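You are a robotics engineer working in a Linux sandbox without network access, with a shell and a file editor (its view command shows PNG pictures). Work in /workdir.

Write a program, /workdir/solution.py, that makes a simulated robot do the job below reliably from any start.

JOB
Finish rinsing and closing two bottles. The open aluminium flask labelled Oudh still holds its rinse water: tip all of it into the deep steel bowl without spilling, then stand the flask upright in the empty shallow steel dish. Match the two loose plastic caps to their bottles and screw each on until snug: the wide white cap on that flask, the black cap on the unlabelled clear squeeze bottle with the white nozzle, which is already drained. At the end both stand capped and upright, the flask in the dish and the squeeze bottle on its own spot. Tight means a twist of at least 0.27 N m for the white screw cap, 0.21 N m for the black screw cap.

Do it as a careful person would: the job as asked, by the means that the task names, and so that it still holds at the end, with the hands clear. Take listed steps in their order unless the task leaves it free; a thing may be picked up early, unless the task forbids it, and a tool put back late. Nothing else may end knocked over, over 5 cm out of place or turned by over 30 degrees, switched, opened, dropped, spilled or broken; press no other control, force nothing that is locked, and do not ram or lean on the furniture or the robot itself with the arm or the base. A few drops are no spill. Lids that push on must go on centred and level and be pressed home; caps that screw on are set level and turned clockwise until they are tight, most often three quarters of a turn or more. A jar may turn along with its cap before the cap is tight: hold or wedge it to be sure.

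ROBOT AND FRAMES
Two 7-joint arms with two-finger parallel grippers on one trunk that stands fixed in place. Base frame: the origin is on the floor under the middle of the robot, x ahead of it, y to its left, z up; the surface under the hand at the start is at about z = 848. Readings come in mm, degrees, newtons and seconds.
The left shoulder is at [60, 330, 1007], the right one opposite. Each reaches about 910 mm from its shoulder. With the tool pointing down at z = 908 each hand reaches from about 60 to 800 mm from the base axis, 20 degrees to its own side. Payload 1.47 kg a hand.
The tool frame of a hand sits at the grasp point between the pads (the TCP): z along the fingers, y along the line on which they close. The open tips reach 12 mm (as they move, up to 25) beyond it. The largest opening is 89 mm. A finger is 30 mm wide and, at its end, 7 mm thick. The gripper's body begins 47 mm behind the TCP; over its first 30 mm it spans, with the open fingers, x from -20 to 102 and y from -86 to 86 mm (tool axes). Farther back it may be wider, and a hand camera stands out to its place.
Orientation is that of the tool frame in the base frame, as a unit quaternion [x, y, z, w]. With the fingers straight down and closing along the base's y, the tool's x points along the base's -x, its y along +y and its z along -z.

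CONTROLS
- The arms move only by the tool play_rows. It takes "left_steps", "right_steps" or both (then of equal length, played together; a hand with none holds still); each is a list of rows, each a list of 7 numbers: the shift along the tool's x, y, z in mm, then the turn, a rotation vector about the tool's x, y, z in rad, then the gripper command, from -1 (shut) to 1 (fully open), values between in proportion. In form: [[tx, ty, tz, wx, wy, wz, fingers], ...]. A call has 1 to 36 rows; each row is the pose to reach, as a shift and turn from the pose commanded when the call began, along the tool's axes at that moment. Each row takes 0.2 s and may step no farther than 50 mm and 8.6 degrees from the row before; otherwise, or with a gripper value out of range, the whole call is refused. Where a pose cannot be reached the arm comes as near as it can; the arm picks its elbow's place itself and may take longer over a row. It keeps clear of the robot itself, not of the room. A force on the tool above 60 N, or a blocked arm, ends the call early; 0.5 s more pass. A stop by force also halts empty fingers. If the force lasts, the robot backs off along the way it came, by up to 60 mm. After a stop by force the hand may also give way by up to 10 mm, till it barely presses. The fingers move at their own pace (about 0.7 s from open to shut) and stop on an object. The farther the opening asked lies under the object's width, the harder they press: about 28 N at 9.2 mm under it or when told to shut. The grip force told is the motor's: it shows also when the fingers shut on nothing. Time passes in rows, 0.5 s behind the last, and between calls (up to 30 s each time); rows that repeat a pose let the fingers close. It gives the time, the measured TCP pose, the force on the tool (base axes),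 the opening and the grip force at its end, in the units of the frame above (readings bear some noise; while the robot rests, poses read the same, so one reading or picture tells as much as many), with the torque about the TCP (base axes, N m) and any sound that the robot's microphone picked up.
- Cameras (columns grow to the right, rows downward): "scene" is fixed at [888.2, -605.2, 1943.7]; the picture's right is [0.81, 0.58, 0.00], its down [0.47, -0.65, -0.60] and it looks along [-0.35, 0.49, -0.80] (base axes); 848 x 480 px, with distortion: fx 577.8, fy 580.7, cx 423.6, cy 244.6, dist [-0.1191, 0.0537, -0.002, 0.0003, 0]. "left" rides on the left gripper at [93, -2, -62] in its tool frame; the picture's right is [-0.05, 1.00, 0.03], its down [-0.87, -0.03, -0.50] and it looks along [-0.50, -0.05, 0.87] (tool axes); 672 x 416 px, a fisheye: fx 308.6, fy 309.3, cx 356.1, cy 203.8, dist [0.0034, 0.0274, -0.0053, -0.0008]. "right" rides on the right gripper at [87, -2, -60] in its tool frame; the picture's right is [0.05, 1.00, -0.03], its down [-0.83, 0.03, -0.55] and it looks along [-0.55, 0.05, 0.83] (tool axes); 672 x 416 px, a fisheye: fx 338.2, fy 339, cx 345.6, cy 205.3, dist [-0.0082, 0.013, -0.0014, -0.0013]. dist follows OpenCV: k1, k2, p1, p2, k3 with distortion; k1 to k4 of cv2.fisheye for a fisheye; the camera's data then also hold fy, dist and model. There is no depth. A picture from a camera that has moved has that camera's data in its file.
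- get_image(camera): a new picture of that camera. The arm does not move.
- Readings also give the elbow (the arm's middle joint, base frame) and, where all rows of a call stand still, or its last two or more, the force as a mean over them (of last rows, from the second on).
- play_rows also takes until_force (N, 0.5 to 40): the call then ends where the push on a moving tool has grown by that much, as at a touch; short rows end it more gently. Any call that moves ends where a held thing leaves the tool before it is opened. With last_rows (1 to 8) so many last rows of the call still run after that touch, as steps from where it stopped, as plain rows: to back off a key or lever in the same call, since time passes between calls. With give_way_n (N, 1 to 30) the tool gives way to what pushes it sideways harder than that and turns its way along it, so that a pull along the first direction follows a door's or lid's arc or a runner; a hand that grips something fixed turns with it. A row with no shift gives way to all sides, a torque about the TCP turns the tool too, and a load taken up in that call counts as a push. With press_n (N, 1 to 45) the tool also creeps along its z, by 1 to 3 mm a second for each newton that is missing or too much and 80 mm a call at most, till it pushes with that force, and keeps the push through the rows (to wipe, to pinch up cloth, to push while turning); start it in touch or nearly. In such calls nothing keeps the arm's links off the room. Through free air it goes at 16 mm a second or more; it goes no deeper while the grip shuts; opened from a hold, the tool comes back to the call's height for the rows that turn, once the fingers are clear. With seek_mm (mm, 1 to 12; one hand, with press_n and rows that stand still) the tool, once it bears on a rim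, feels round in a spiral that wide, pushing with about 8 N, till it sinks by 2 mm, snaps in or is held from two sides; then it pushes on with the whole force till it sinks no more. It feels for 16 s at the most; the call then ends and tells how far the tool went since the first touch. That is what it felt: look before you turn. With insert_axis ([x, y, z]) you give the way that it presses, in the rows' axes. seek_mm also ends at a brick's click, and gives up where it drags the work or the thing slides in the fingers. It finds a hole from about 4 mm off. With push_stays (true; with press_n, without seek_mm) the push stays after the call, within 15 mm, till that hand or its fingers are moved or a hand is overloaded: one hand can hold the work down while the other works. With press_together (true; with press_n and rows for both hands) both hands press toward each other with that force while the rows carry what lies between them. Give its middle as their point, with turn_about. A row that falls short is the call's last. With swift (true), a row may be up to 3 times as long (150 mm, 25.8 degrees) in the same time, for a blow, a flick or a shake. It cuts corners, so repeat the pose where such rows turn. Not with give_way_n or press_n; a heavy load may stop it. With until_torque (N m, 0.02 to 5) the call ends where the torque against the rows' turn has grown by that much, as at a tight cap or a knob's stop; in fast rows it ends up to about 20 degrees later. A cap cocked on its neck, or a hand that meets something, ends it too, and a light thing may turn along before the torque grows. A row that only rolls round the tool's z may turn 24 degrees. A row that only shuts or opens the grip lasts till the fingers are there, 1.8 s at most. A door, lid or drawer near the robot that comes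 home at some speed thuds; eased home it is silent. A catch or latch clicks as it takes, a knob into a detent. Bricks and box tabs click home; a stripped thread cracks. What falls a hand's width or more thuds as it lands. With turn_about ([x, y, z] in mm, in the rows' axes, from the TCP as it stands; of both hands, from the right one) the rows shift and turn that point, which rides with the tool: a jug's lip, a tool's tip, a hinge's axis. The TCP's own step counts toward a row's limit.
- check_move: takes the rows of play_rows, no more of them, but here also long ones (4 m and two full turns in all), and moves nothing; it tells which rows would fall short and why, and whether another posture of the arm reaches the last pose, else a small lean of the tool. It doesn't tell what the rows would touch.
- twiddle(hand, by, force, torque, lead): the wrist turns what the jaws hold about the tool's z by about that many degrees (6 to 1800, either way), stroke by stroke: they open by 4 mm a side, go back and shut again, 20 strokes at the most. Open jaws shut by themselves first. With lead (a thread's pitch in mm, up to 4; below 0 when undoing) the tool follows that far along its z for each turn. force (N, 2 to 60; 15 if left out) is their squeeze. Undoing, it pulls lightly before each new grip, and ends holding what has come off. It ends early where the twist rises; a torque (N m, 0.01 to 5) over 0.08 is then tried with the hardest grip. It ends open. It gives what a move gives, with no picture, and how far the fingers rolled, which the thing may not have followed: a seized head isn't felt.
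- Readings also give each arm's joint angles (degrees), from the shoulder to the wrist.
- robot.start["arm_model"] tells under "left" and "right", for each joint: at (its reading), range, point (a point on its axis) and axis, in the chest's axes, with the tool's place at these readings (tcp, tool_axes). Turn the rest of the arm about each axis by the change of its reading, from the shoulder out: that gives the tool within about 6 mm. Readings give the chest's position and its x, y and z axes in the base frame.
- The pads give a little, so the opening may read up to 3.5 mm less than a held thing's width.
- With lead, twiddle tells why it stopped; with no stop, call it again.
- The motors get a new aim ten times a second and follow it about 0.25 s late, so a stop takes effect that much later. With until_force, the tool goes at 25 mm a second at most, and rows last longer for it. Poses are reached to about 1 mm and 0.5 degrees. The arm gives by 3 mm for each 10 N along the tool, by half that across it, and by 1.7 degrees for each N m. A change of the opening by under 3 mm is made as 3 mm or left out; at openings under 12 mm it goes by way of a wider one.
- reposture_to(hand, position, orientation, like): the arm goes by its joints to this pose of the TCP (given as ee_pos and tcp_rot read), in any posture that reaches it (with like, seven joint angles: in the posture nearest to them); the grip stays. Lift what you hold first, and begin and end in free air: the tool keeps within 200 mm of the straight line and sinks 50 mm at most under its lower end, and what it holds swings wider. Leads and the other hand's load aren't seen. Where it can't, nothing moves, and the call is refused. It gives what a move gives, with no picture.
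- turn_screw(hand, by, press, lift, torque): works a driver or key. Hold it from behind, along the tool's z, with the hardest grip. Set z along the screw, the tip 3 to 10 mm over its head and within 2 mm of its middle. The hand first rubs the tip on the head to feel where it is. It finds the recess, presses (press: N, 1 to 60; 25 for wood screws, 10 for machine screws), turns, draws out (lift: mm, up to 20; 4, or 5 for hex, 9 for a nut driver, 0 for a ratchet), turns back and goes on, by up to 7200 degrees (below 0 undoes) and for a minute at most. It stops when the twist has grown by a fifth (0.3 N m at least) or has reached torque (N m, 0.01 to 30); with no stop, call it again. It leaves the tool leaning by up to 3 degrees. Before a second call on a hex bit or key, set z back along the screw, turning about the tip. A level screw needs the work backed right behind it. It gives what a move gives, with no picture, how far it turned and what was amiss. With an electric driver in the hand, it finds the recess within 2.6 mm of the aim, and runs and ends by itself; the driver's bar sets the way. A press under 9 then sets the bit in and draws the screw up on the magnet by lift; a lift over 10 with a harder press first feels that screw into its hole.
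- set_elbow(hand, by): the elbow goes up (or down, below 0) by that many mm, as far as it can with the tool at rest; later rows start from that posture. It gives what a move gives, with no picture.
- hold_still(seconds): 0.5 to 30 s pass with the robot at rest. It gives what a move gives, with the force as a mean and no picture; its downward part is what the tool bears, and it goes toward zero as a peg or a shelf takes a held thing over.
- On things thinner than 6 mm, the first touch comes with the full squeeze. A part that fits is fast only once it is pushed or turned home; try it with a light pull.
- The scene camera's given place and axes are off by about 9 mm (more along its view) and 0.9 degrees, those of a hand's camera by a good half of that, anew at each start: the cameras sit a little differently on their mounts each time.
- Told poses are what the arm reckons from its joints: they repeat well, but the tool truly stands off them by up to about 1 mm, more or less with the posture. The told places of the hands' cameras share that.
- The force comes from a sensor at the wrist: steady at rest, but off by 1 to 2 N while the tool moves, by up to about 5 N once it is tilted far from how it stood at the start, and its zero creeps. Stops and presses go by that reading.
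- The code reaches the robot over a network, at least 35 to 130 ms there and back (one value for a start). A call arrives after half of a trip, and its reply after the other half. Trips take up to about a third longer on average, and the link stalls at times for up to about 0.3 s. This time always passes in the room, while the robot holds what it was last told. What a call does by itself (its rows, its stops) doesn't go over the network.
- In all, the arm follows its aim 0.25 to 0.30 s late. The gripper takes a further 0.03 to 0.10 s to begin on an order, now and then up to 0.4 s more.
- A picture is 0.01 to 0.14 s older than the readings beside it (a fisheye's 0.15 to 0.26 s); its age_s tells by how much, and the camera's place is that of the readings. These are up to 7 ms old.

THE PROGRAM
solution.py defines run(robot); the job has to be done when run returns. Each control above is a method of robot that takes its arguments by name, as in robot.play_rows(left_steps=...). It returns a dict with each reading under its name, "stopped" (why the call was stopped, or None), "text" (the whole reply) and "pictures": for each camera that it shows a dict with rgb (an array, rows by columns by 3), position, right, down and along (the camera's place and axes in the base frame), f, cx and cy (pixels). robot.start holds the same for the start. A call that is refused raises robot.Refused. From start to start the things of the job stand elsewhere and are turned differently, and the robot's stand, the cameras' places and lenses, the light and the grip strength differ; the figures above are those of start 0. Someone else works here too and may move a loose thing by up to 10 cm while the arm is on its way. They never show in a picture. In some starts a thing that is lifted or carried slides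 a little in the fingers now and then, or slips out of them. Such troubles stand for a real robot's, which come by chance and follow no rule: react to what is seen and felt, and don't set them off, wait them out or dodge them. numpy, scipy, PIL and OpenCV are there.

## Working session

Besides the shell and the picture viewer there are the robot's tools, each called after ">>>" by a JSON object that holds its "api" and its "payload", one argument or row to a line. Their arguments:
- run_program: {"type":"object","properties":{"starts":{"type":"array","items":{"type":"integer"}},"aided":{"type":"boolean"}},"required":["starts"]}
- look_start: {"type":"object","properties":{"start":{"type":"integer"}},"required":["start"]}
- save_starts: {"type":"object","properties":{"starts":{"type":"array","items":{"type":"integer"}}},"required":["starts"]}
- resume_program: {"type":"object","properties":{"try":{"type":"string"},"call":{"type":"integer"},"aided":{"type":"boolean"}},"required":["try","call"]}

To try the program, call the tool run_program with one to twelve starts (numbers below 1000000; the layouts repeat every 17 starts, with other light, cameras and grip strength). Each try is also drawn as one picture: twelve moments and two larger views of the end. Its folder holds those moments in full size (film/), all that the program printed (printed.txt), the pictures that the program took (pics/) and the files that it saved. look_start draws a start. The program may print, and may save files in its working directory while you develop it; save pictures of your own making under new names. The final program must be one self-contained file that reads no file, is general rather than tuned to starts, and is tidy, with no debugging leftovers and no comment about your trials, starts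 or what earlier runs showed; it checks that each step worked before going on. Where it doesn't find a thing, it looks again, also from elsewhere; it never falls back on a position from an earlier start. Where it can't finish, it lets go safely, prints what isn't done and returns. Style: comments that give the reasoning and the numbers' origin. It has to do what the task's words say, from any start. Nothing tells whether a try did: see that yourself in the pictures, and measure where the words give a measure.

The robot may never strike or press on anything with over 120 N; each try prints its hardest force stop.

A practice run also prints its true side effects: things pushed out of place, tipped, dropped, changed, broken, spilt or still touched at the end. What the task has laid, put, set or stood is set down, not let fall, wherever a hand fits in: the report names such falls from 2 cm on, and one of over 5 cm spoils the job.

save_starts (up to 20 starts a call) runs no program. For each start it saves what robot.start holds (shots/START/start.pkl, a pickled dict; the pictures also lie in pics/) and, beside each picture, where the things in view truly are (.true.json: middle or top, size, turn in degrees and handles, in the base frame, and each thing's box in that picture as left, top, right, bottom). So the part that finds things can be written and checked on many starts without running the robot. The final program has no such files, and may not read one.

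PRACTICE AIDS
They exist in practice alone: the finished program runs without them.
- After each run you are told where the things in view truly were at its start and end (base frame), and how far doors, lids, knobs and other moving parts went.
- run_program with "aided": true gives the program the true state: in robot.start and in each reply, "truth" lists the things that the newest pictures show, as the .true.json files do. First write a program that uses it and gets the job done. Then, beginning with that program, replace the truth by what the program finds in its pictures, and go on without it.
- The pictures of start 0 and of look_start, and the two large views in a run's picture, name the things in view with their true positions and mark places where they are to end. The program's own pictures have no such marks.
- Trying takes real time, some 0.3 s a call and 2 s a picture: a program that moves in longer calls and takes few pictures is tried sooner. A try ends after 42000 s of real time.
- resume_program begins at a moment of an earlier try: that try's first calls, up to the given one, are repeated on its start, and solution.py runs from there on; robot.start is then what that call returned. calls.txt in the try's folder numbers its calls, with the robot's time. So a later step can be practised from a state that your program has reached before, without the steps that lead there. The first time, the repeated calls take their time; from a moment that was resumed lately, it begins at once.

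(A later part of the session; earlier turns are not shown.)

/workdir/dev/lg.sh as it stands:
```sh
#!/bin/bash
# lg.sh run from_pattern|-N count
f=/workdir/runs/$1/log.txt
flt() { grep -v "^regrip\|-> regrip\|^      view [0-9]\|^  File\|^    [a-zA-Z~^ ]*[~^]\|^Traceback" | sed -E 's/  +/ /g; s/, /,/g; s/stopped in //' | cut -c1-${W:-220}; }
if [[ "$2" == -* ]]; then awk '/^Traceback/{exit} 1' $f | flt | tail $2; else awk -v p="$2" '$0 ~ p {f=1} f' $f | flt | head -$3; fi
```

>>> {"api": "run_program", "payload": {
  "starts": [10,11,12,13,14,15,16,0,6,4],
  "aided": true
}}

```text
start 10: the program ran to its end; ended at 652 s after 270 calls; force stops 0; side effects: musk bottle was pushed out of place; musk bottle is still touched; picture: runs/017_start10/film.png
truly, at the start (base frame, mm): aluminium flask middle [542.0, -99.0, 782.0], turned -90.0 degrees; steel wash bowl middle [634.0, 57.0, 754.0], turned 108.0 degrees; steel drip dish middle [432.0, -78.0, 730.0], turned -90.0 degrees; plain plastic bottle middle [853.0, 119.0, 897.0], turned -90.0 degrees
truly, at the end (base frame, mm): aluminium flask middle [431.0, -77.0, 786.0], turned -111.0 degrees; steel wash bowl middle [634.0, 57.0, 754.0], turned 108.0 degrees; steel drip dish middle [432.0, -78.0, 730.0], turned -90.0 degrees; plain plastic bottle middle [464.0, 80.0, 767.0], turned -123.0 degrees; black screw cap middle [464.0, 80.0, 816.0], turned -137.0 degrees; white nozzle middle [464.0, 80.0, 813.0], turned -123.0 degrees; felt pen middle [548.0, 192.0, 725.0], turned 8.0 degrees; white screw cap middle [431.0, -77.0, 843.0], turned 27.0 degrees; syringe plunger middle [617.0, 184.0, 730.0], slid to -0.0 (shut 0.0, open 58.0); syringe middle [619.0, 203.0, 730.0], turned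 -96.0 degrees; roller plug middle [540.0, 331.0, 731.0], turned 106.0 degrees; steel plug dish middle [560.0, 336.0, 729.0], turned -90.0 degrees; roller plug middle [581.0, 331.0, 731.0], turned 14.0 degrees; roller plug middle [549.0, 354.0, 731.0], turned 39.0 degrees; roller plug middle [572.0, 355.0, 731.0], turned 81.0 degrees; gold cap middle [536.0, 433.0, 736.0], turned -90.0 degrees
truly, parts that move: syringe plunger slides from 0 (shut) to 58 (open) mm: -0 at the start, -0 to -0 on the way, -0 at the end; atomiser button slides from 0 (shut) to 6 (open) mm: -0 at the start, -0 to -0 on the way, -0 at the end; oil pump slides from 0 (shut) to 13 (open) mm: -0 at the start, -0 to -0 on the way, -0 at the end; kitchen scale tare button slides from 0 (shut) to 2 (open) mm: -0 at the start, -0 to -0 on the way, -0 at the end
<run_path>.Trouble: the right hand did not arrive: it fell short
robot 652 s, cpu 123 s

start 11: the simulator could not run this start; take another

start 12: the program ran to its end; ended at 168 s after 91 calls; force stops 0; side effects: oudh flask is still touched; picture: runs/017_start12/film.png
truly, at the start (base frame, mm): aluminium flask middle [719.0, 69.0, 776.0], turned 85.0 degrees; steel wash bowl middle [644.0, -56.0, 747.0], turned -176.0 degrees; steel drip dish middle [827.0, 40.0, 723.0], turned 85.0 degrees; plain plastic bottle middle [391.0, -122.0, 890.0], turned 85.0 degrees; roll-on bottle middle [358.0, 71.0, 877.0], turned 85.0 degrees; white nozzle middle [391.0, -122.0, 936.0], turned 85.0 degrees; roller plug middle [374.0, -30.0, 850.0], turned -49.0 degrees; black screw cap middle [456.0, -179.0, 857.0], turned 85.0 degrees; oil pump middle [388.0, 485.0, 903.0], slid to -0.0 (shut 0.0,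 open 13.0); glass stirring rod middle [398.0, 367.0, 774.0], turned 97.0 degrees; atomiser button middle [569.0, 341.0, 812.0], slid to -0.0 (shut 0.0, open 6.0)
truly, at the end (base frame, mm): aluminium flask middle [829.0, 44.0, 782.0], turned 72.0 degrees; steel wash bowl middle [644.0, -56.0, 747.0], turned -176.0 degrees; steel drip dish middle [827.0, 40.0, 723.0], turned 85.0 degrees; plain plastic bottle middle [391.0, -122.0, 890.0], turned 85.0 degrees; white screw cap middle [747.0, 157.0, 722.0], turned 85.0 degrees; black screw cap middle [456.0, -179.0, 857.0], turned 85.0 degrees; white nozzle middle [391.0, -122.0, 936.0], turned 85.0 degrees; felt pen middle [689.0, -220.0, 718.0], turned -177.0 degrees; black screw cap middle [465.0, -420.0, 808.0], turned 88.0 degrees; small steel funnel middle [590.0, 272.0, 734.0], turned 33.0 degrees; syringe plunger middle [621.0, -207.0, 723.0], slid to -0.0 (shut 0.0, open 58.0); small glass beaker middle [721.0, 367.0, 744.0], turned 71.0 degrees; syringe middle [617.0, -225.0, 723.0], turned 79.0 degrees; black screw cap middle [427.0, -507.0, 808.0], turned 87.0 degrees; attar stock bottle middle [465.0, -420.0, 760.0], turned 88.0 degrees; roller plug middle [645.0, -355.0, 724.0], turned -171.0 degrees
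truly, parts that move: oil pump slides from 0 (shut) to 13 (open) mm: -0 at the start, -0 to -0 on the way, -0 at the end; atomiser button slides from 0 (shut) to 6 (open) mm: -0 at the start, -0 to -0 on the way, -0 at the end; gift case lid turns from 0 (shut) to 105 (open) degrees: -0 at the start, -0 to -0 on the way, -0 at the end; syringe plunger slides from 0 (shut) to 58 (open) mm: -0 at the start, -0 to -0 on the way, -0 at the end
<run_path>.Trouble: the left hand did not arrive: it fell short
robot 168 s, cpu 78 s

start 13: the program ran to its end; ended at 376 s after 169 calls; force stops 0; side effects: oudh flask is still touched; picture: runs/017_start13/film.png
truly, at the start (base frame, mm): aluminium flask middle [692.0, 82.0, 767.0], turned 87.0 degrees; steel wash bowl middle [584.0, -95.0, 738.0], turned 74.0 degrees; steel drip dish middle [801.0, 56.0, 714.0], turned 87.0 degrees; plain plastic bottle middle [370.0, -120.0, 881.0], turned 87.0 degrees; white nozzle middle [370.0, -120.0, 927.0], turned 87.0 degrees; roll-on bottle middle [331.0, 72.0, 868.0], turned 87.0 degrees; black screw cap middle [437.0, -174.0, 848.0], turned 87.0 degrees; roller plug middle [350.0, -29.0, 841.0], turned -47.0 degrees; black screw cap middle [454.0, -416.0, 799.0], turned 90.0 degrees; glass stirring rod middle [310.0, 342.0, 765.0], turned 130.0 degrees; atomiser button middle [426.0, 402.0, 803.0], slid to -0.0 (shut 0.0, open 6.0); oil pump middle [348.0, 487.0, 894.0], slid to -0.0 (shut 0.0, open 13.0); steel tumbler middle [319.0, 331.0, 740.0], turned 130.0 degrees
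truly, at the end (base frame, mm): aluminium flask middle [448.0, 104.0, 897.0], turned 56.0 degrees; steel wash bowl middle [584.0, -95.0, 738.0], turned 74.0 degrees; steel drip dish middle [801.0, 56.0, 714.0], turned 87.0 degrees; plain plastic bottle middle [370.0, -120.0, 881.0], turned 87.0 degrees; white screw cap middle [448.0, 105.0, 954.0], turned 177.0 degrees; roll-on bottle middle [331.0, 72.0, 868.0], turned 87.0 degrees; roller plug middle [350.0, -29.0, 841.0], turned -47.0 degrees; white nozzle middle [370.0, -120.0, 927.0], turned 87.0 degrees; small steel funnel middle [543.0, 268.0, 725.0], turned 44.0 degrees; black screw cap middle [437.0, -174.0, 848.0], turned 87.0 degrees; glass stirring rod middle [310.0, 342.0, 765.0], turned 130.0 degrees; steel tumbler middle [319.0, 331.0, 740.0], turned 130.0 degrees; atomiser button middle [426.0, 402.0, 803.0], slid to -0.0 (shut 0.0, open 6.0); rose water atomiser middle [426.0, 402.0, 748.0], turned 87.0 degrees; syringe plunger middle [603.0, -197.0, 714.0], slid to -0.0 (shut 0.0, open 58.0); syringe middle [600.0, -215.0, 714.0], turned 81.0 degrees
truly, parts that move: atomiser button slides from 0 (shut) to 6 (open) mm: -0 at the start, -0 to -0 on the way, -0 at the end; oil pump slides from 0 (shut) to 13 (open) mm: -0 at the start, -0 to -0 on the way, -0 at the end; kitchen scale tare button slides from 0 (shut) to 2 (open) mm: -0 at the start, -0 to -0 on the way, -0 at the end; gift case lid turns from 0 (shut) to 105 (open) degrees: -0 at the start, -0 to -0 on the way, -0 at the end; syringe plunger slides from 0 (shut) to 58 (open) mm: -0 at the start, -0 to -0 on the way, -0 at the end
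<run_path>.Trouble: the left hand did not arrive: it fell short
robot 376 s, cpu 107 s

start 14: the program ran to its end; ended at 685 s after 297 calls; force stops 0; side effects: none; picture: runs/017_start14/film.png
truly, at the start (base frame, mm): aluminium flask middle [691.0, 58.0, 780.0], turned 86.0 degrees; steel wash bowl middle [603.0, -54.0, 751.0], turned 15.0 degrees; steel drip dish middle [799.0, 30.0, 727.0], turned 86.0 degrees; plain plastic bottle middle [367.0, -140.0, 894.0], turned 86.0 degrees; white nozzle middle [367.0, -140.0, 940.0], turned 86.0 degrees; black screw cap middle [433.0, -195.0, 861.0], turned 86.0 degrees; roller plug middle [348.0, -48.0, 854.0], turned -48.0 degrees; roll-on bottle middle [330.0, 53.0, 881.0], turned 86.0 degrees; black screw cap middle [446.0, -436.0, 812.0], turned 89.0 degrees
truly, at the end (base frame, mm): aluminium flask middle [799.0, 32.0, 784.0], turned 116.0 degrees; steel wash bowl middle [603.0, -54.0, 751.0], turned 15.0 degrees; steel drip dish middle [799.0, 30.0, 727.0], turned 86.0 degrees; plain plastic bottle middle [363.0, -142.0, 894.0], turned 86.0 degrees; oil pump middle [353.0, 467.0, 907.0], slid to -0.0 (shut 0.0, open 13.0); black screw cap middle [363.0, -142.0, 942.0], turned 10.0 degrees; black screw cap middle [446.0, -436.0, 812.0], turned 89.0 degrees; pump bottle middle [339.0, 468.0, 800.0], turned 86.0 degrees; black screw cap middle [410.0, -524.0, 812.0], turned 88.0 degrees; glass stirring rod middle [292.0, 350.0, 778.0], turned 121.0 degrees; atomiser button middle [479.0, 357.0, 816.0], slid to -0.0 (shut 0.0, open 6.0); steel tumbler middle [300.0, 338.0, 753.0], turned 121.0 degrees; black screw cap middle [434.0, -616.0, 812.0], turned 86.0 degrees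; attar stock bottle middle [446.0, -436.0, 764.0], turned 89.0 degrees; attar stock bottle middle [410.0, -524.0, 764.0], turned 88.0 degrees; rose water atomiser middle [479.0, 357.0, 761.0], turned 112.0 degrees
truly, parts that move: atomiser button slides from 0 (shut) to 6 (open) mm: -0 at the start, -0 to -0 on the way, -0 at the end; oil pump slides from 0 (shut) to 13 (open) mm: -0 at the start, -0 to -0 on the way, -0 at the end; gift case lid turns from 0 (shut) to 105 (open) degrees: -0 at the start, -0 to -0 on the way, -0 at the end; syringe plunger slides from 0 (shut) to 58 (open) mm: -0 at the start, -0 to -0 on the way, -0 at the end
robot 685 s, cpu 117 s

start 15: the simulator could not run this start; take another

start 16: the simulator could not run this start; take another

start 0: the program ran to its end; ended at 438 s after 200 calls; force stops 0; side effects: oudh flask is still touched; oudh flask/cap is still touched; picture: runs/017_start0/film.png
truly, at the start (base frame, mm): aluminium flask middle [703.0, 102.0, 781.0], turned 97.0 degrees; steel wash bowl middle [639.0, -26.0, 752.0], turned 17.0 degrees; steel drip dish middle [815.0, 95.0, 728.0], turned 97.0 degrees; plain plastic bottle middle [421.0, -153.0, 895.0], turned 97.0 degrees; white nozzle middle [421.0, -153.0, 941.0], turned 97.0 degrees; roller plug middle [386.0, -66.0, 855.0], turned -37.0 degrees; roll-on bottle middle [349.0, 30.0, 882.0], turned 97.0 degrees; black screw cap middle [497.0, -194.0, 862.0], turned 97.0 degrees; oil pump middle [294.0, 441.0, 908.0], slid to -0.0 (shut 0.0, open 13.0); atomiser button middle [449.0, 311.0, 817.0], slid to -0.0 (shut 0.0, open 6.0); glass stirring rod middle [276.0, 288.0, 779.0], turned 46.0 degrees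; steel tumbler middle [266.0, 278.0, 754.0], turned 46.0 degrees; rose water atomiser middle [449.0, 311.0, 762.0], turned 127.0 degrees
truly, at the end (base frame, mm): aluminium flask middle [449.0, 76.0, 911.0], turned 65.0 degrees; steel wash bowl middle [639.0, -26.0, 752.0], turned 17.0 degrees; steel drip dish middle [814.0, 95.0, 728.0], turned 97.0 degrees; plain plastic bottle middle [421.0, -153.0, 895.0], turned 97.0 degrees; white screw cap middle [449.0, 76.0, 968.0], turned -124.0 degrees; roll-on bottle middle [349.0, 30.0, 882.0], turned 97.0 degrees; roller plug middle [386.0, -66.0, 855.0], turned -37.0 degrees; white nozzle middle [421.0, -153.0, 941.0], turned 97.0 degrees; atomiser button middle [449.0, 311.0, 817.0], slid to -0.0 (shut 0.0, open 6.0); black screw cap middle [497.0, -194.0, 862.0], turned 97.0 degrees; rose water atomiser middle [449.0, 311.0, 762.0], turned 127.0 degrees; small steel funnel middle [587.0, 279.0, 739.0], turned 152.0 degrees; glass stirring rod middle [276.0, 288.0, 779.0], turned 46.0 degrees; steel tumbler middle [266.0, 278.0, 754.0], turned 46.0 degrees; syringe plunger middle [664.0, -188.0, 728.0], slid to -0.0 (shut 0.0, open 58.0); syringe middle [664.0, -207.0, 728.0], turned 91.0 degrees
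truly, parts that move: oil pump slides from 0 (shut) to 13 (open) mm: -0 at the start, -0 to -0 on the way, -0 at the end; atomiser button slides from 0 (shut) to 6 (open) mm: -0 at the start, -0 to -0 on the way, -0 at the end; syringe plunger slides from 0 (shut) to 58 (open) mm: -0 at the start, -0 to -0 on the way, -0 at the end; gift case lid turns from 0 (shut) to 105 (open) degrees: -0 at the start, -0 to -0 on the way, -0 at the end
<run_path>.Trouble: the white cap does not get tight
robot 438 s, cpu 96 s

start 6: the program ran to its end; ended at 444 s after 199 calls; force stops 0; side effects: oudh flask is still touched; oudh flask/cap is still touched; picture: runs/017_start6/film.png
truly, at the start (base frame, mm): aluminium flask middle [706.0, 28.0, 779.0], turned 83.0 degrees; steel wash bowl middle [616.0, -144.0, 751.0], turned -87.0 degrees; steel drip dish middle [813.0, -5.0, 727.0], turned 83.0 degrees; plain plastic bottle middle [373.0, -154.0, 894.0], turned 83.0 degrees; white nozzle middle [373.0, -154.0, 940.0], turned 83.0 degrees; roll-on bottle middle [345.0, 40.0, 881.0], turned 83.0 degrees; black screw cap middle [436.0, -212.0, 861.0], turned 83.0 degrees; roller plug middle [358.0, -62.0, 854.0], turned -51.0 degrees; atomiser button middle [447.0, 329.0, 816.0], slid to -0.0 (shut 0.0, open 6.0); oil pump middle [388.0, 453.0, 907.0], slid to -0.0 (shut 0.0, open 13.0)
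truly, at the end (base frame, mm): aluminium flask middle [480.0, 73.0, 910.0], turned 94.0 degrees; steel wash bowl middle [616.0, -144.0, 751.0], turned -87.0 degrees; steel drip dish middle [813.0, -5.0, 727.0], turned 83.0 degrees; plain plastic bottle middle [373.0, -154.0, 894.0], turned 83.0 degrees; white screw cap middle [480.0, 74.0, 967.0], turned -154.0 degrees; roll-on bottle middle [345.0, 40.0, 881.0], turned 83.0 degrees; white nozzle middle [373.0, -154.0, 940.0], turned 83.0 degrees; small steel funnel middle [580.0, 259.0, 738.0], turned 70.0 degrees; atomiser button middle [447.0, 329.0, 816.0], slid to -0.0 (shut 0.0, open 6.0); black screw cap middle [436.0, -212.0, 861.0], turned 83.0 degrees; rose water atomiser middle [447.0, 329.0, 761.0], turned 101.0 degrees; small glass beaker middle [670.0, 289.0, 747.0], turned 141.0 degrees; steel tumbler middle [320.0, 345.0, 753.0], turned 136.0 degrees; glass stirring rod middle [310.0, 355.0, 778.0], turned 136.0 degrees; syringe plunger middle [600.0, -245.0, 727.0], slid to -0.0 (shut 0.0, open 58.0); syringe middle [596.0, -263.0, 727.0], turned 77.0 degrees
truly, parts that move: atomiser button slides from 0 (shut) to 6 (open) mm: -0 at the start, -0 to -0 on the way, -0 at the end; oil pump slides from 0 (shut) to 13 (open) mm: -0 at the start, -0 to -0 on the way, -0 at the end; kitchen scale tare button slides from 0 (shut) to 2 (open) mm: -0 at the start, -0 to -0 on the way, -0 at the end; gift case lid turns from 0 (shut) to 105 (open) degrees: -0 at the start, -0 to -0 on the way, -0 at the end; syringe plunger slides from 0 (shut) to 58 (open) mm: -0 at the start, -0 to -0 on the way, -0 at the end
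<run_path>.Trouble: the white cap does not get tight
robot 444 s, cpu 97 s

start 4: the program ran to its end; ended at 448 s after 219 calls; force stops 0; side effects: oudh flask is still touched; oudh flask/cap is still touched; picture: runs/017_start4/film.png
truly, at the start (base frame, mm): aluminium flask middle [727.0, 16.0, 772.0], turned 84.0 degrees; steel wash bowl middle [649.0, -117.0, 743.0], turned 65.0 degrees; steel drip dish middle [834.0, -15.0, 719.0], turned 84.0 degrees; plain plastic bottle middle [396.0, -169.0, 886.0], turned 84.0 degrees; white nozzle middle [396.0, -169.0, 932.0], turned 84.0 degrees; black screw cap middle [460.0, -227.0, 854.0], turned 84.0 degrees; roll-on bottle middle [366.0, 25.0, 874.0], turned 84.0 degrees; roller plug middle [380.0, -77.0, 847.0], turned -50.0 degrees; black screw cap middle [464.0, -468.0, 804.0], turned 87.0 degrees; oil pump middle [404.0, 438.0, 899.0], slid to -0.0 (shut 0.0, open 13.0); black screw cap middle [425.0, -555.0, 804.0], turned 85.0 degrees; attar stock bottle middle [464.0, -468.0, 756.0], turned 87.0 degrees; atomiser button middle [549.0, 242.0, 808.0], slid to -0.0 (shut 0.0, open 6.0)
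truly, at the end (base frame, mm): aluminium flask middle [496.0, 66.0, 902.0], turned 165.0 degrees; steel wash bowl middle [649.0, -117.0, 743.0], turned 65.0 degrees; steel drip dish middle [834.0, -15.0, 719.0], turned 84.0 degrees; plain plastic bottle middle [396.0, -169.0, 886.0], turned 84.0 degrees; white screw cap middle [496.0, 67.0, 962.0], turned 8.0 degrees; roll-on bottle middle [366.0, 25.0, 874.0], turned 84.0 degrees; roller plug middle [380.0, -77.0, 847.0], turned -50.0 degrees; atomiser button middle [549.0, 242.0, 808.0], slid to -0.0 (shut 0.0, open 6.0); rose water atomiser middle [549.0, 242.0, 754.0], turned 125.0 degrees; small steel funnel middle [616.0, 187.0, 731.0], turned 98.0 degrees; white nozzle middle [396.0, -169.0, 932.0], turned 84.0 degrees; black screw cap middle [460.0, -227.0, 854.0], turned 84.0 degrees; small glass beaker middle [679.0, 268.0, 740.0], turned 137.0 degrees; sponge middle [656.0, 364.0, 723.0]; oil pump middle [404.0, 438.0, 899.0], slid to -0.0 (shut 0.0, open 13.0); syringe plunger middle [624.0, -258.0, 720.0], slid to -0.0 (shut 0.0, open 58.0)
truly, parts that move: oil pump slides from 0 (shut) to 13 (open) mm: -0 at the start, -0 to -0 on the way, -0 at the end; atomiser button slides from 0 (shut) to 6 (open) mm: -0 at the start, -0 to -0 on the way, -0 at the end; kitchen scale tare button slides from 0 (shut) to 2 (open) mm: -0 at the start, -0 to -0 on the way, -0 at the end; gift case lid turns from 0 (shut) to 105 (open) degrees: -0 at the start, -0 to -0 on the way, -0 at the end; syringe plunger slides from 0 (shut) to 58 (open) mm: -0 at the start, -0 to -0 on the way, -0 at the end
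<run_path>.Trouble: the white cap does not get tight
robot 448 s, cpu 121 s
```

```bash
cd /workdir; free -m | head -2; ls runs/017_start11 runs/017_start15 2>&1 | head; for s in 10 13; do echo == $s; dev/lg.sh 017_start$s -14 | grep -v hold_s | tail -9| cut -c1-230; done; echo == 12; grep "TRUE alu" runs/017_start12/log.txt; dev/lg.sh 017_start12 -2; for s in 0 4; do echo == $s; dev/lg.sh 017_start$s "^seat_cap" 70 | grep -v "hold_s\|g 4[23]" | sed -E 's/ q \[[^]]*\]//' | head -22| cut -c1-200; done
```

```text
               total        used        free      shared  buff/cache   available
Mem:            3984         345        3541          13         318        3639
runs/017_start11:
log.txt
pics
printed.txt
solution.py

runs/017_start15:
log.txt
pics
printed.txt
== 10
 260 t622 play_r r [467.7 77.9 829.9] yaw -48.0 F [-0.6,0.8,0.8] T [-0.12,-0.08,0.0] g 36.4 q [52,29,-9,101,6,50,89] 
 262 t626 play_r r [467.2 77.7 829.7] yaw -48.2 F [-2.4,-0.4,1.1] T [-0.21,-0.03,0.0] g 25.6 q [52,29,-9,101,6,50,89] 
 263 t631 play_r r [464.8 78.7 828.5] yaw 232.7 F [-7.2,-0.9,4.0] T [-0.22,0.14,0.03] g 25.6 q [65,31,-22,101,15,51,163] {'press_n': 4,'until_torque': 0.2} 
 264 t633 play_r r [463.9 78.4 828.8] yaw 232.7 F [-0.6,0.6,0.8] T [-0.08,-0.08,0.0] g 35.5 q [65,31,-23,101,15,51,163] 
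 265 t637 play_r r [468.8 77.7 830.1] yaw -48.7 F [-0.5,0.8,0.6] T [-0.12,-0.07,-0.01] g 35.5 q [52,29,-8,101,5,50,90] 
 267 t640 play_r r [468.3 77.3 829.9] yaw -48.6 F [-2.7,-0.8,1.4] T [-0.2,-0.02,0.0] g 25.9 q [52,29,-8,101,5,50,90] 
 268 t646 play_r r [465.3 78.6 829.1] yaw 232.6 F [-8.0,-1.1,4.9] T [-0.21,0.04,0.03] g 25.9 q [64,31,-22,100,14,52,164] {'press_n': 4,'until_torque': 0.2} 
 269 t648 play_r r [464. 78.2 829.2] yaw 232.3 F [-0.7,1.0,0.9] T [-0.15,-0.1,-0.01] g 36.0 q [64,31,-22,101,14,52,164] 
 270 t652 play_r r [470. 78. 829.9] yaw -48.3 F [-0.6,0.9,0.7] T [-0.13,-0.08,-0.01] g 36.0 q [51,29,-7,101,4,50,90] 
== 13
 159 t346 play_r l [449.1 106.1 971.1] yaw -17.9 F [-0.4,0.0,-0.3] T [0.01,-0.08,-0.01] g 43.2 q [19,-4,10,120,1,64,11] 
 161 t349 play_r l [448.7 105.9 971.5] yaw -18.1 F [-1.0,-2.0,-0.3] T [-0.09,0.01,0.0] g 33.1 q [19,-4,10,121,1,64,11] 
 162 t355 play_r l [448.8 104.3 970.8] yaw 261.9 F [-3.4,-2.1,4.0] T [-0.16,0.07,0.01] g 33.1 q [22,-4,8,121,1,63,-69] {'press_n': 4,'until_torque': 0.2} 
 163 t357 play_r l [448.1 104.2 971. ] yaw 261.9 F [0.0,0.1,-0.5] T [0.0,-0.01,-0.01] g 43.2 q [22,-4,8,121,1,63,-69] 
 164 t361 play_r l [449.3 108. 971. ] yaw -17.7 F [-0.2,0.3,-0.5] T [-0.02,-0.05,-0.01] g 43.2 q [19,-4,11,121,0,64,12] 
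 166 t365 play_r l [448.7 105.8 971.6] yaw -18.1 F [-1.9,-2.6,1.2] T [-0.02,-0.01,0.01] g 33.7 q [19,-4,11,121,1,63,11] 
 167 t370 play_r l [448.9 104.7 970.7] yaw 262.3 F [-3.2,-2.5,3.7] T [-0.26,0.04,0.01] g 33.1 q [21,-4,9,121,0,63,-68] {'press_n': 4,'until_torque': 0.2} 
 168 t372 play_r l [448.2 104.3 971.1] yaw 262.3 F [-0.2,0.0,-0.2] T [0.01,-0.05,0.0] g 43.6 q [21,-4,9,121,1,63,-68] 
 169 t376 play_r l [450.5 108.6 970.5] yaw -18.1 F [-0.2,0.3,-0.2] T [-0.04,-0.04,0.01] g 43.6 q [18,-4,11,120,1,64,11] 
== 12
        TRUE aluminium flask [719.0, 69.0, 776.0] foot [714.0, 837.0] yaw 85.0 tilt 0
        TRUE aluminium flask [719.0, 70.0, 872.0] foot [810.0, 934.0] yaw 87.0 tilt 0
        TRUE aluminium flask [660.0, -53.0, 873.0] foot [811.0, 935.0] yaw 72.0 tilt 1
        TRUE aluminium flask [720.0, -58.0, 951.0] foot [884.0, 1019.0] yaw -161.0 tilt 132
        TRUE aluminium flask [660.0, -54.0, 907.0] foot [843.0, 971.0] yaw 72.0 tilt 4
        TRUE aluminium flask [826.0, 44.0, 905.0] foot [839.0, 971.0] yaw 72.0 tilt 7
set_down left flask [826.8 40.5 718.9]
 91 t168 play_r l [825.8 45.7 804.9] yaw -62.9 F [-1.1,0.8,7.5] T [0.02,0.13,-0.02] g 55.6 q [11,69,4,53,73,40,-103] 
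== 0
seat_cap left flask
 150 t334 play_r l [ 446.2 77.6 1014.1] yaw -14.8 F [0.1,0.1,-0.1] T [-0.03,0.0,0.01] g 33.3 
 TRUE white screw cap [446.0,77.0,998.0] foot [990.0,1006.0] yaw 142.0 tilt 0
 155 t341 play_r l [446.4 77.5 996.9] yaw -14.8 F [-0.1,0.1,0.7] T [-0.03,-0.01,0.0] g 33.3 {'until_force': 3} row 15 (left hand): the force on the tool changed by as much as was asked; the comman
 156 t352 play_r l [449.5 76.4 987.3] yaw -14.9 F [-0.5,-0.5,-0.1] T [-0.07,0.01,0.0] g 33.3 {'press_n': 8,'seek_mm': 4} row 2 (left hand): it sank and bears again,or is held from two sides; the c
tighten left white cap
 157 t358 play_r l [449.4 75.7 986.4] yaw 265.1 F [-1.3,0.6,3.7] T [0.03,0.06,0.04] g 33.3 {'press_n': 4,'until_torque': 0.2} 
 161 t366 play_r l [450. 76.4 985.4] yaw -14.9 F [-0.9,-1.3,0.3] T [-0.02,-0.01,0.0] g 33.3 
 162 t374 play_r l [449.5 75.9 984.3] yaw 265.1 F [-3.1,-1.2,4.4] T [0.0,0.03,0.05] g 33.3 {'press_n': 4,'until_torque': 0.2} 
 166 t383 play_r l [450.3 76.7 985.8] yaw -15.2 F [-1.4,-1.9,1.7] T [-0.06,-0.01,0.03] g 33.3 
 167 t389 play_r l [449.4 76. 984.9] yaw 265.2 F [-3.0,-3.2,4.3] T [-0.04,0.07,0.03] g 33.3 {'press_n': 4,'until_torque': 0.2} 
 171 t398 play_r l [450. 77.1 986. ] yaw -15.1 F [-0.6,-2.5,-0.2] T [-0.06,-0.01,-0.02] g 33.3 
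 172 t400 play_r l [450.3 76.8 985.9] yaw -30.9 F [-0.6,-0.7,0.3] T [-0.01,0.0,-0.15] g 33.3 {'press_n': 4,'until_torque': 0.2} row 6 (left hand): the torque grew by the amount asked; the commanded
 176 t407 play_r l [449.9 77. 987.1] yaw -15.1 F [0.3,0.3,0.2] T [0.04,-0.03,0.01] g 33.3 
 177 t408 play_r l [449.6 76.9 987.1] yaw -15.4 F [1.3,0.9,-0.1] T [0.06,-0.06,0.14] g 33.3 
 179 t411 play_r l [449.8 77.1 987. ] yaw -16.7 F [0.4,0.1,0.1] T [0.01,-0.03,0.23] g 33.3 
 181 t413 play_r l [449.5 76.9 987. ] yaw -17.4 F [1.4,1.1,0.0] T [0.02,-0.08,0.24] g 33.3 
 183 t416 play_r l [449.8 77.1 987. ] yaw -18.4 F [0.3,0.3,-0.2] T [-0.02,-0.05,0.24] g 33.3 
 185 t418 play_r l [449.9 77.2 987. ] yaw -19.5 F [0.1,-0.1,-0.2] T [0.01,-0.03,0.27] g 33.3 
 187 t421 play_r l [449.4 77. 987. ] yaw -20.5 F [1.3,0.9,-0.2] T [0.01,-0.09,0.27] g 33.3 
 189 t424 play_r l [449.8 77. 987. ] yaw -21.3 F [0.5,0.1,-0.7] T [0.01,-0.04,0.29] g 33.3 
 191 t427 play_r l [449.9 77.1 987. ] yaw -22.4 F [0.0,-0.1,-0.1] T [-0.01,-0.03,0.29] g 33.3 
== 4
seat_cap right flask
 184 t391 play_r r [ 497.8 63. 1008. ] yaw -14.9 F [-0.2,-0.3,0.5] T [0.04,-0.02,0.01] g 33.6 
 TRUE white screw cap [497.0,63.0,991.0] foot [983.0,999.0] yaw 22.0 tilt 0
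 189 t399 play_r r [497.5 63.1 988.9] yaw -15.3 F [-0.7,-0.4,1.2] T [0.02,0.0,0.02] g 33.6 {'until_force': 3} row 17 (right hand): the force on the tool changed by as much as was asked; the comman
 190 t408 play_r r [496.3 68.1 979.4] yaw -15.2 F [0.1,-0.7,0.5] T [0.1,-0.02,-0.02] g 33.6 {'press_n': 8,'seek_mm': 4} row 2 (right hand): it sank and bears again,or is held from two sides; the c
tighten right white cap
 191 t410 play_r r [496.4 67.3 979.5] yaw -16.2 F [-0.6,-0.3,1.0] T [0.01,-0.02,-0.03] g 33.6 {'press_n': 4,'until_torque': 0.2} row 3 (right hand): the torque grew by the amount asked; the comman
 195 t416 play_r r [496. 68.1 979.4] yaw -14.9 F [-0.5,-1.4,1.1] T [-0.01,-0.01,-0.02] g 33.6 
 196 t417 play_r r [496. 68.3 979.4] yaw -15.9 F [-1.0,-1.9,0.9] T [0.0,0.0,0.01] g 33.6 
 198 t420 play_r r [496.1 68.3 979.4] yaw -16.9 F [-1.3,-2.0,0.9] T [-0.09,0.05,0.0] g 33.6 
 200 t422 play_r r [496.2 68.1 979.6] yaw -17.9 F [-1.4,-1.7,0.5] T [-0.19,-0.11,0.02] g 33.6 
 202 t425 play_r r [496. 67.9 979.5] yaw -18.9 F [-1.2,-1.9,0.6] T [0.01,-0.04,0.03] g 33.6 
 204 t428 play_r r [496.2 68.1 979.5] yaw -19.8 F [-2.0,-2.3,0.7] T [-0.04,0.0,0.0] g 33.6 
 206 t430 play_r r [496. 67.9 979.5] yaw -20.8 F [-1.7,-1.8,0.9] T [-0.02,0.0,0.03] g 33.6 
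 208 t433 play_r r [496.1 68. 979.4] yaw -21.8 F [-1.5,-1.8,0.7] T [0.01,0.0,0.02] g 33.6 
 210 t436 play_r r [496.1 68.1 979.4] yaw -23.0 F [-1.5,-1.9,0.9] T [-0.02,0.0,0.02] g 33.6 
 212 t439 play_r r [495.9 67.9 979.4] yaw -23.9 F [-1.4,-1.8,0.8] T [0.03,0.0,0.03] g 33.6 
 214 t441 play_r r [496.1 68.2 979.4] yaw -24.8 F [-1.3,-1.5,0.8] T [0.02,-0.03,0.03] g 33.6 
 216 t444 play_r r [496.2 68.1 979.4] yaw -26.0 F [-1.8,-1.8,0.8] T [-0.07,-0.03,0.03] g 33.6 
 218 t447 play_r r [496. 67.9 979.4] yaw -26.9 F [-1.6,-1.4,0.8] T [0.0,-0.03,0.04] g 33.6 
 try: _run(robot)
 job.close("flask")
```

```bash
cd /workdir && for s in 11 15 16; do echo == $s; wc -l runs/017_start$s/log.txt; tail -2 runs/017_start$s/log.txt | cut -c1-200; cat runs/017_start$s/printed.txt | tail -3; ls -l --time-style=full-iso runs/017_start$s/log.txt | cut -c30-; done; ls -l --time-style=full-iso runs/017_*/log.txt | cut -c30-; dev/lg.sh 017_start0 -9 | grep hold_s | sed -E 's/ q \[[^]]*\]//'; echo; dev/lg.sh 017_start6 -32 | grep -v hold_s | sed -E 's/ q \[[^]]*\]//' | cut -c1-170; echo;  dev/lg.sh 016_start9 -42 | grep -v hold_s | sed -E 's/ q \[[^]]*\]//' | cut -c1-170 | head -12;  grep -H "TRUE" runs/017*/log.txt | grep -v "tilt [01]$\|tilt 13[45]" | cut -c6-150
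```

```text
== 11
82 runs/017_start11/log.txt
        refine ['flask'] [ 579.8 -100.4  724.2] -> [ 579.6 -100.3  724.2] 0.80
  -> look [-0.1  0.1  0. ]
 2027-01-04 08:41:47.025047600 +0000 runs/017_start11/log.txt
== 15
67 runs/017_start15/log.txt
        refine ['white cap'] [712.  164.  718.3] -> [710.8 165.4 718.3] 0.78
        refine ['black cap'] [ 488.  -216.   847.3] -> [ 486.2 -216.8  847.3] 0.92
 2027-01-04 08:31:52.973025888 +0000 runs/017_start15/log.txt
== 16
68 runs/017_start16/log.txt
        refine ['white cap'] [ 508.  -248.   714.8] -> [ 509.5 -246.2  714.8] 0.67
        refine ['black cap'] [768.  112.  843.3] -> [766.9 114.8 843.3] 0.89
 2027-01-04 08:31:54.813025955 +0000 runs/017_start16/log.txt
8 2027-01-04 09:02:59.245094099 +0000 runs/017_start0/log.txt
0 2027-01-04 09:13:52.993117993 +0000 runs/017_start10/log.txt
1 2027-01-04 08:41:47.025047600 +0000 runs/017_start11/log.txt
2 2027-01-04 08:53:37.733073576 +0000 runs/017_start12/log.txt
4 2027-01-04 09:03:29.073095189 +0000 runs/017_start13/log.txt
9 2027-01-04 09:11:47.333113400 +0000 runs/017_start14/log.txt
8 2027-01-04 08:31:52.973025888 +0000 runs/017_start15/log.txt
7 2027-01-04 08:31:54.813025955 +0000 runs/017_start16/log.txt
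2 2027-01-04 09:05:34.149099760 +0000 runs/017_start4/log.txt
8 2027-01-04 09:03:27.417095128 +0000 runs/017_start6/log.txt
 192 t428 hold_s l [449.9 77.1 987. ] yaw -22.4 F [0.3,-0.1,-0.4] T [-0.03,0.02,0.28] g 33.3 
 194 t431 hold_s l [449.7 77. 987. ] yaw -23.4 F [1.0,0.3,0.0] T [0.03,-0.04,0.31] g 33.3 
 196 t433 hold_s l [449.8 77.1 986.9] yaw -24.3 F [0.4,-0.1,0.1] T [0.01,-0.02,0.31] g 33.3 
 198 t436 hold_s l [449.8 77.2 986.9] yaw -25.3 F [0.2,0.1,0.2] T [-0.04,-0.01,0.33] g 33.3 
 200 t438 hold_s l [449.6 77. 986.9] yaw -26.2 F [0.6,0.6,-0.3] T [-0.02,-0.08,0.33] g 33.3 

 168 t396 play_r l [479.6 73.5 984.8] yaw -39.2 F [-0.3,0.0,0.2] T [-0.01,-0.07,0.0] g 43.7 
 170 t400 play_r l [479.6 73.5 984.9] yaw -39.3 F [-0.1,0.2,0.4] T [-0.02,-0.04,-0.01] g 33.3 
 171 t403 play_r l [479.9 73.5 984.6] yaw -71.7 F [-1.0,0.2,0.7] T [-0.02,-0.06,-0.02] g 33.3 {'press_n': 4,'until_torque': 0.2} row 12 (left hand): the torque grew by th
 172 t404 play_r l [480.1 73.5 984.5] yaw -71.7 F [-0.3,0.0,0.1] T [-0.01,-0.07,0.0] g 43.7 
 173 t406 play_r l [479.4 73. 986.7] yaw -38.6 F [-0.2,-0.1,0.2] T [0.02,-0.05,0.0] g 43.7 
 175 t409 play_r l [479.7 73.3 986.9] yaw -38.6 F [0.8,0.7,0.6] T [0.07,-0.07,0.0] g 33.3 
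 176 t411 play_r l [479.8 73.4 986.9] yaw -39.7 F [0.6,0.4,0.3] T [0.02,-0.07,0.03] g 33.3 
 178 t413 play_r l [479.7 73.1 986.9] yaw -40.4 F [2.4,0.4,0.1] T [0.02,-0.09,0.21] g 33.3 
 180 t416 play_r l [479.9 73.3 987. ] yaw -41.1 F [2.4,0.4,0.2] T [0.06,-0.12,0.41] g 33.3 
 182 t420 play_r l [480. 73. 987.] yaw -41.8 F [2.1,0.5,0.2] T [0.04,-0.11,0.43] g 33.3 
 184 t422 play_r l [479.8 73.3 986.8] yaw -43.0 F [2.0,0.6,0.1] T [0.06,-0.13,0.42] g 33.3 
 186 t425 play_r l [479.6 73.3 986.8] yaw -44.2 F [1.4,-0.2,0.1] T [0.0,-0.09,0.39] g 33.3 
 188 t428 play_r l [479.9 73.2 986.8] yaw -45.0 F [1.0,-0.9,0.1] T [-0.06,-0.07,0.4] g 33.3 
 190 t431 play_r l [479.7 73.6 986.9] yaw -46.2 F [1.1,-0.9,0.2] T [-0.05,-0.03,0.36] g 33.3 
 192 t434 play_r l [479.6 72.8 986.9] yaw -47.3 F [1.5,0.1,-0.2] T [-0.02,-0.07,0.24] g 33.3 
 194 t436 play_r l [479.3 72.7 987. ] yaw -48.4 F [2.6,-0.8,0.2] T [-0.05,-0.07,0.23] g 33.3 
 196 t439 play_r l [479.4 72.8 987. ] yaw -49.4 F [2.3,-0.7,0.1] T [-0.07,-0.12,0.22] g 33.3 
 198 t442 play_r l [479.8 72.8 986.9] yaw -50.3 F [1.7,-0.8,-0.1] T [-0.02,-0.09,0.22] g 33.3 

 246 t515 play_r r [ 385.9 -168.9 942. ] yaw 220.2 F [-0.7,-0.8,4.1] T [0.03,0.1,0.01] g 25.5 {'press_n': 4,'until_torque': 0.2} 
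 247 t516 play_r r [ 385.4 -168.8 940.4] yaw 220.3 F [-0.3,0.0,0.5] T [0.01,-0.06,0.0] g 36.5 
 248 t518 play_r r [ 386. -168.8 941.1] yaw -59.9 F [0.0,0.3,0.2] T [-0.04,-0.03,-0.01] g 36.5 
 250 t521 play_r r [ 385.6 -168.7 940.7] yaw -60.2 F [-0.7,0.1,0.4] T [-0.06,-0.05,0.0] g 25.2 
 251 t523 play_r r [ 385.9 -169. 940.2] yaw -89.9 F [-0.5,-0.1,0.5] T [-0.03,0.02,-0.05] g 25.2 {'press_n': 4,'until_torque': 0.2} row 8 (right hand): the torque grew by 
 252 t524 play_r r [ 385.9 -169. 940.2] yaw -89.8 F [0.2,0.1,0.2] T [-0.03,0.02,0.0] g 36.0 
 253 t526 play_r r [ 385.6 -168.6 939.7] yaw -60.0 F [-0.2,0.0,0.2] T [-0.01,-0.03,-0.01] g 36.0 
 255 t528 play_r r [ 385.7 -168.6 940.6] yaw -59.9 F [-0.2,0.0,0.5] T [-0.02,-0.02,0.0] g 25.2 
 256 t529 play_r r [ 385.6 -168.6 940.6] yaw -61.5 F [-0.2,-0.1,0.6] T [0.01,-0.03,0.03] g 25.2 
 258 t532 play_r r [ 385.6 -168.6 940.6] yaw -62.7 F [-0.2,-0.4,0.4] T [0.06,-0.05,0.04] g 25.2 
 260 t534 play_r r [ 385.6 -168.6 940.6] yaw -64.2 F [-0.2,0.2,0.5] T [-0.02,-0.05,0.03] g 25.2 
 262 t536 play_r r [ 385.7 -168.6 940.6] yaw -65.6 F [0.2,0.0,0.3] T [0.0,0.02,0.03] g 25.2 
017_start12/log.txt:        TRUE aluminium flask [720.0, -58.0, 951.0] foot [884.0, 1019.0] yaw -161.0 tilt 132
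017_start12/log.txt:        TRUE aluminium flask [660.0, -54.0, 907.0] foot [843.0, 971.0] yaw 72.0 tilt 4
017_start12/log.txt:        TRUE aluminium flask [826.0, 44.0, 905.0] foot [839.0, 971.0] yaw 72.0 tilt 7
017_start4/log.txt:        TRUE aluminium flask [672.0, -158.0, 882.0] foot [816.0, 948.0] yaw -168.0 tilt 136
017_start4/log.txt:        TRUE aluminium flask [497.0, 60.0, 943.0] foot [879.0, 1007.0] yaw 166.0 tilt 4
017_start4/log.txt:        TRUE white screw cap [477.0, -121.0, 894.0] foot [885.0, 903.0] yaw 37.0 tilt 3
017_start6/log.txt:        TRUE aluminium flask [811.0, -9.0, 929.0] foot [866.0, 993.0] yaw 51.0 tilt 4
```

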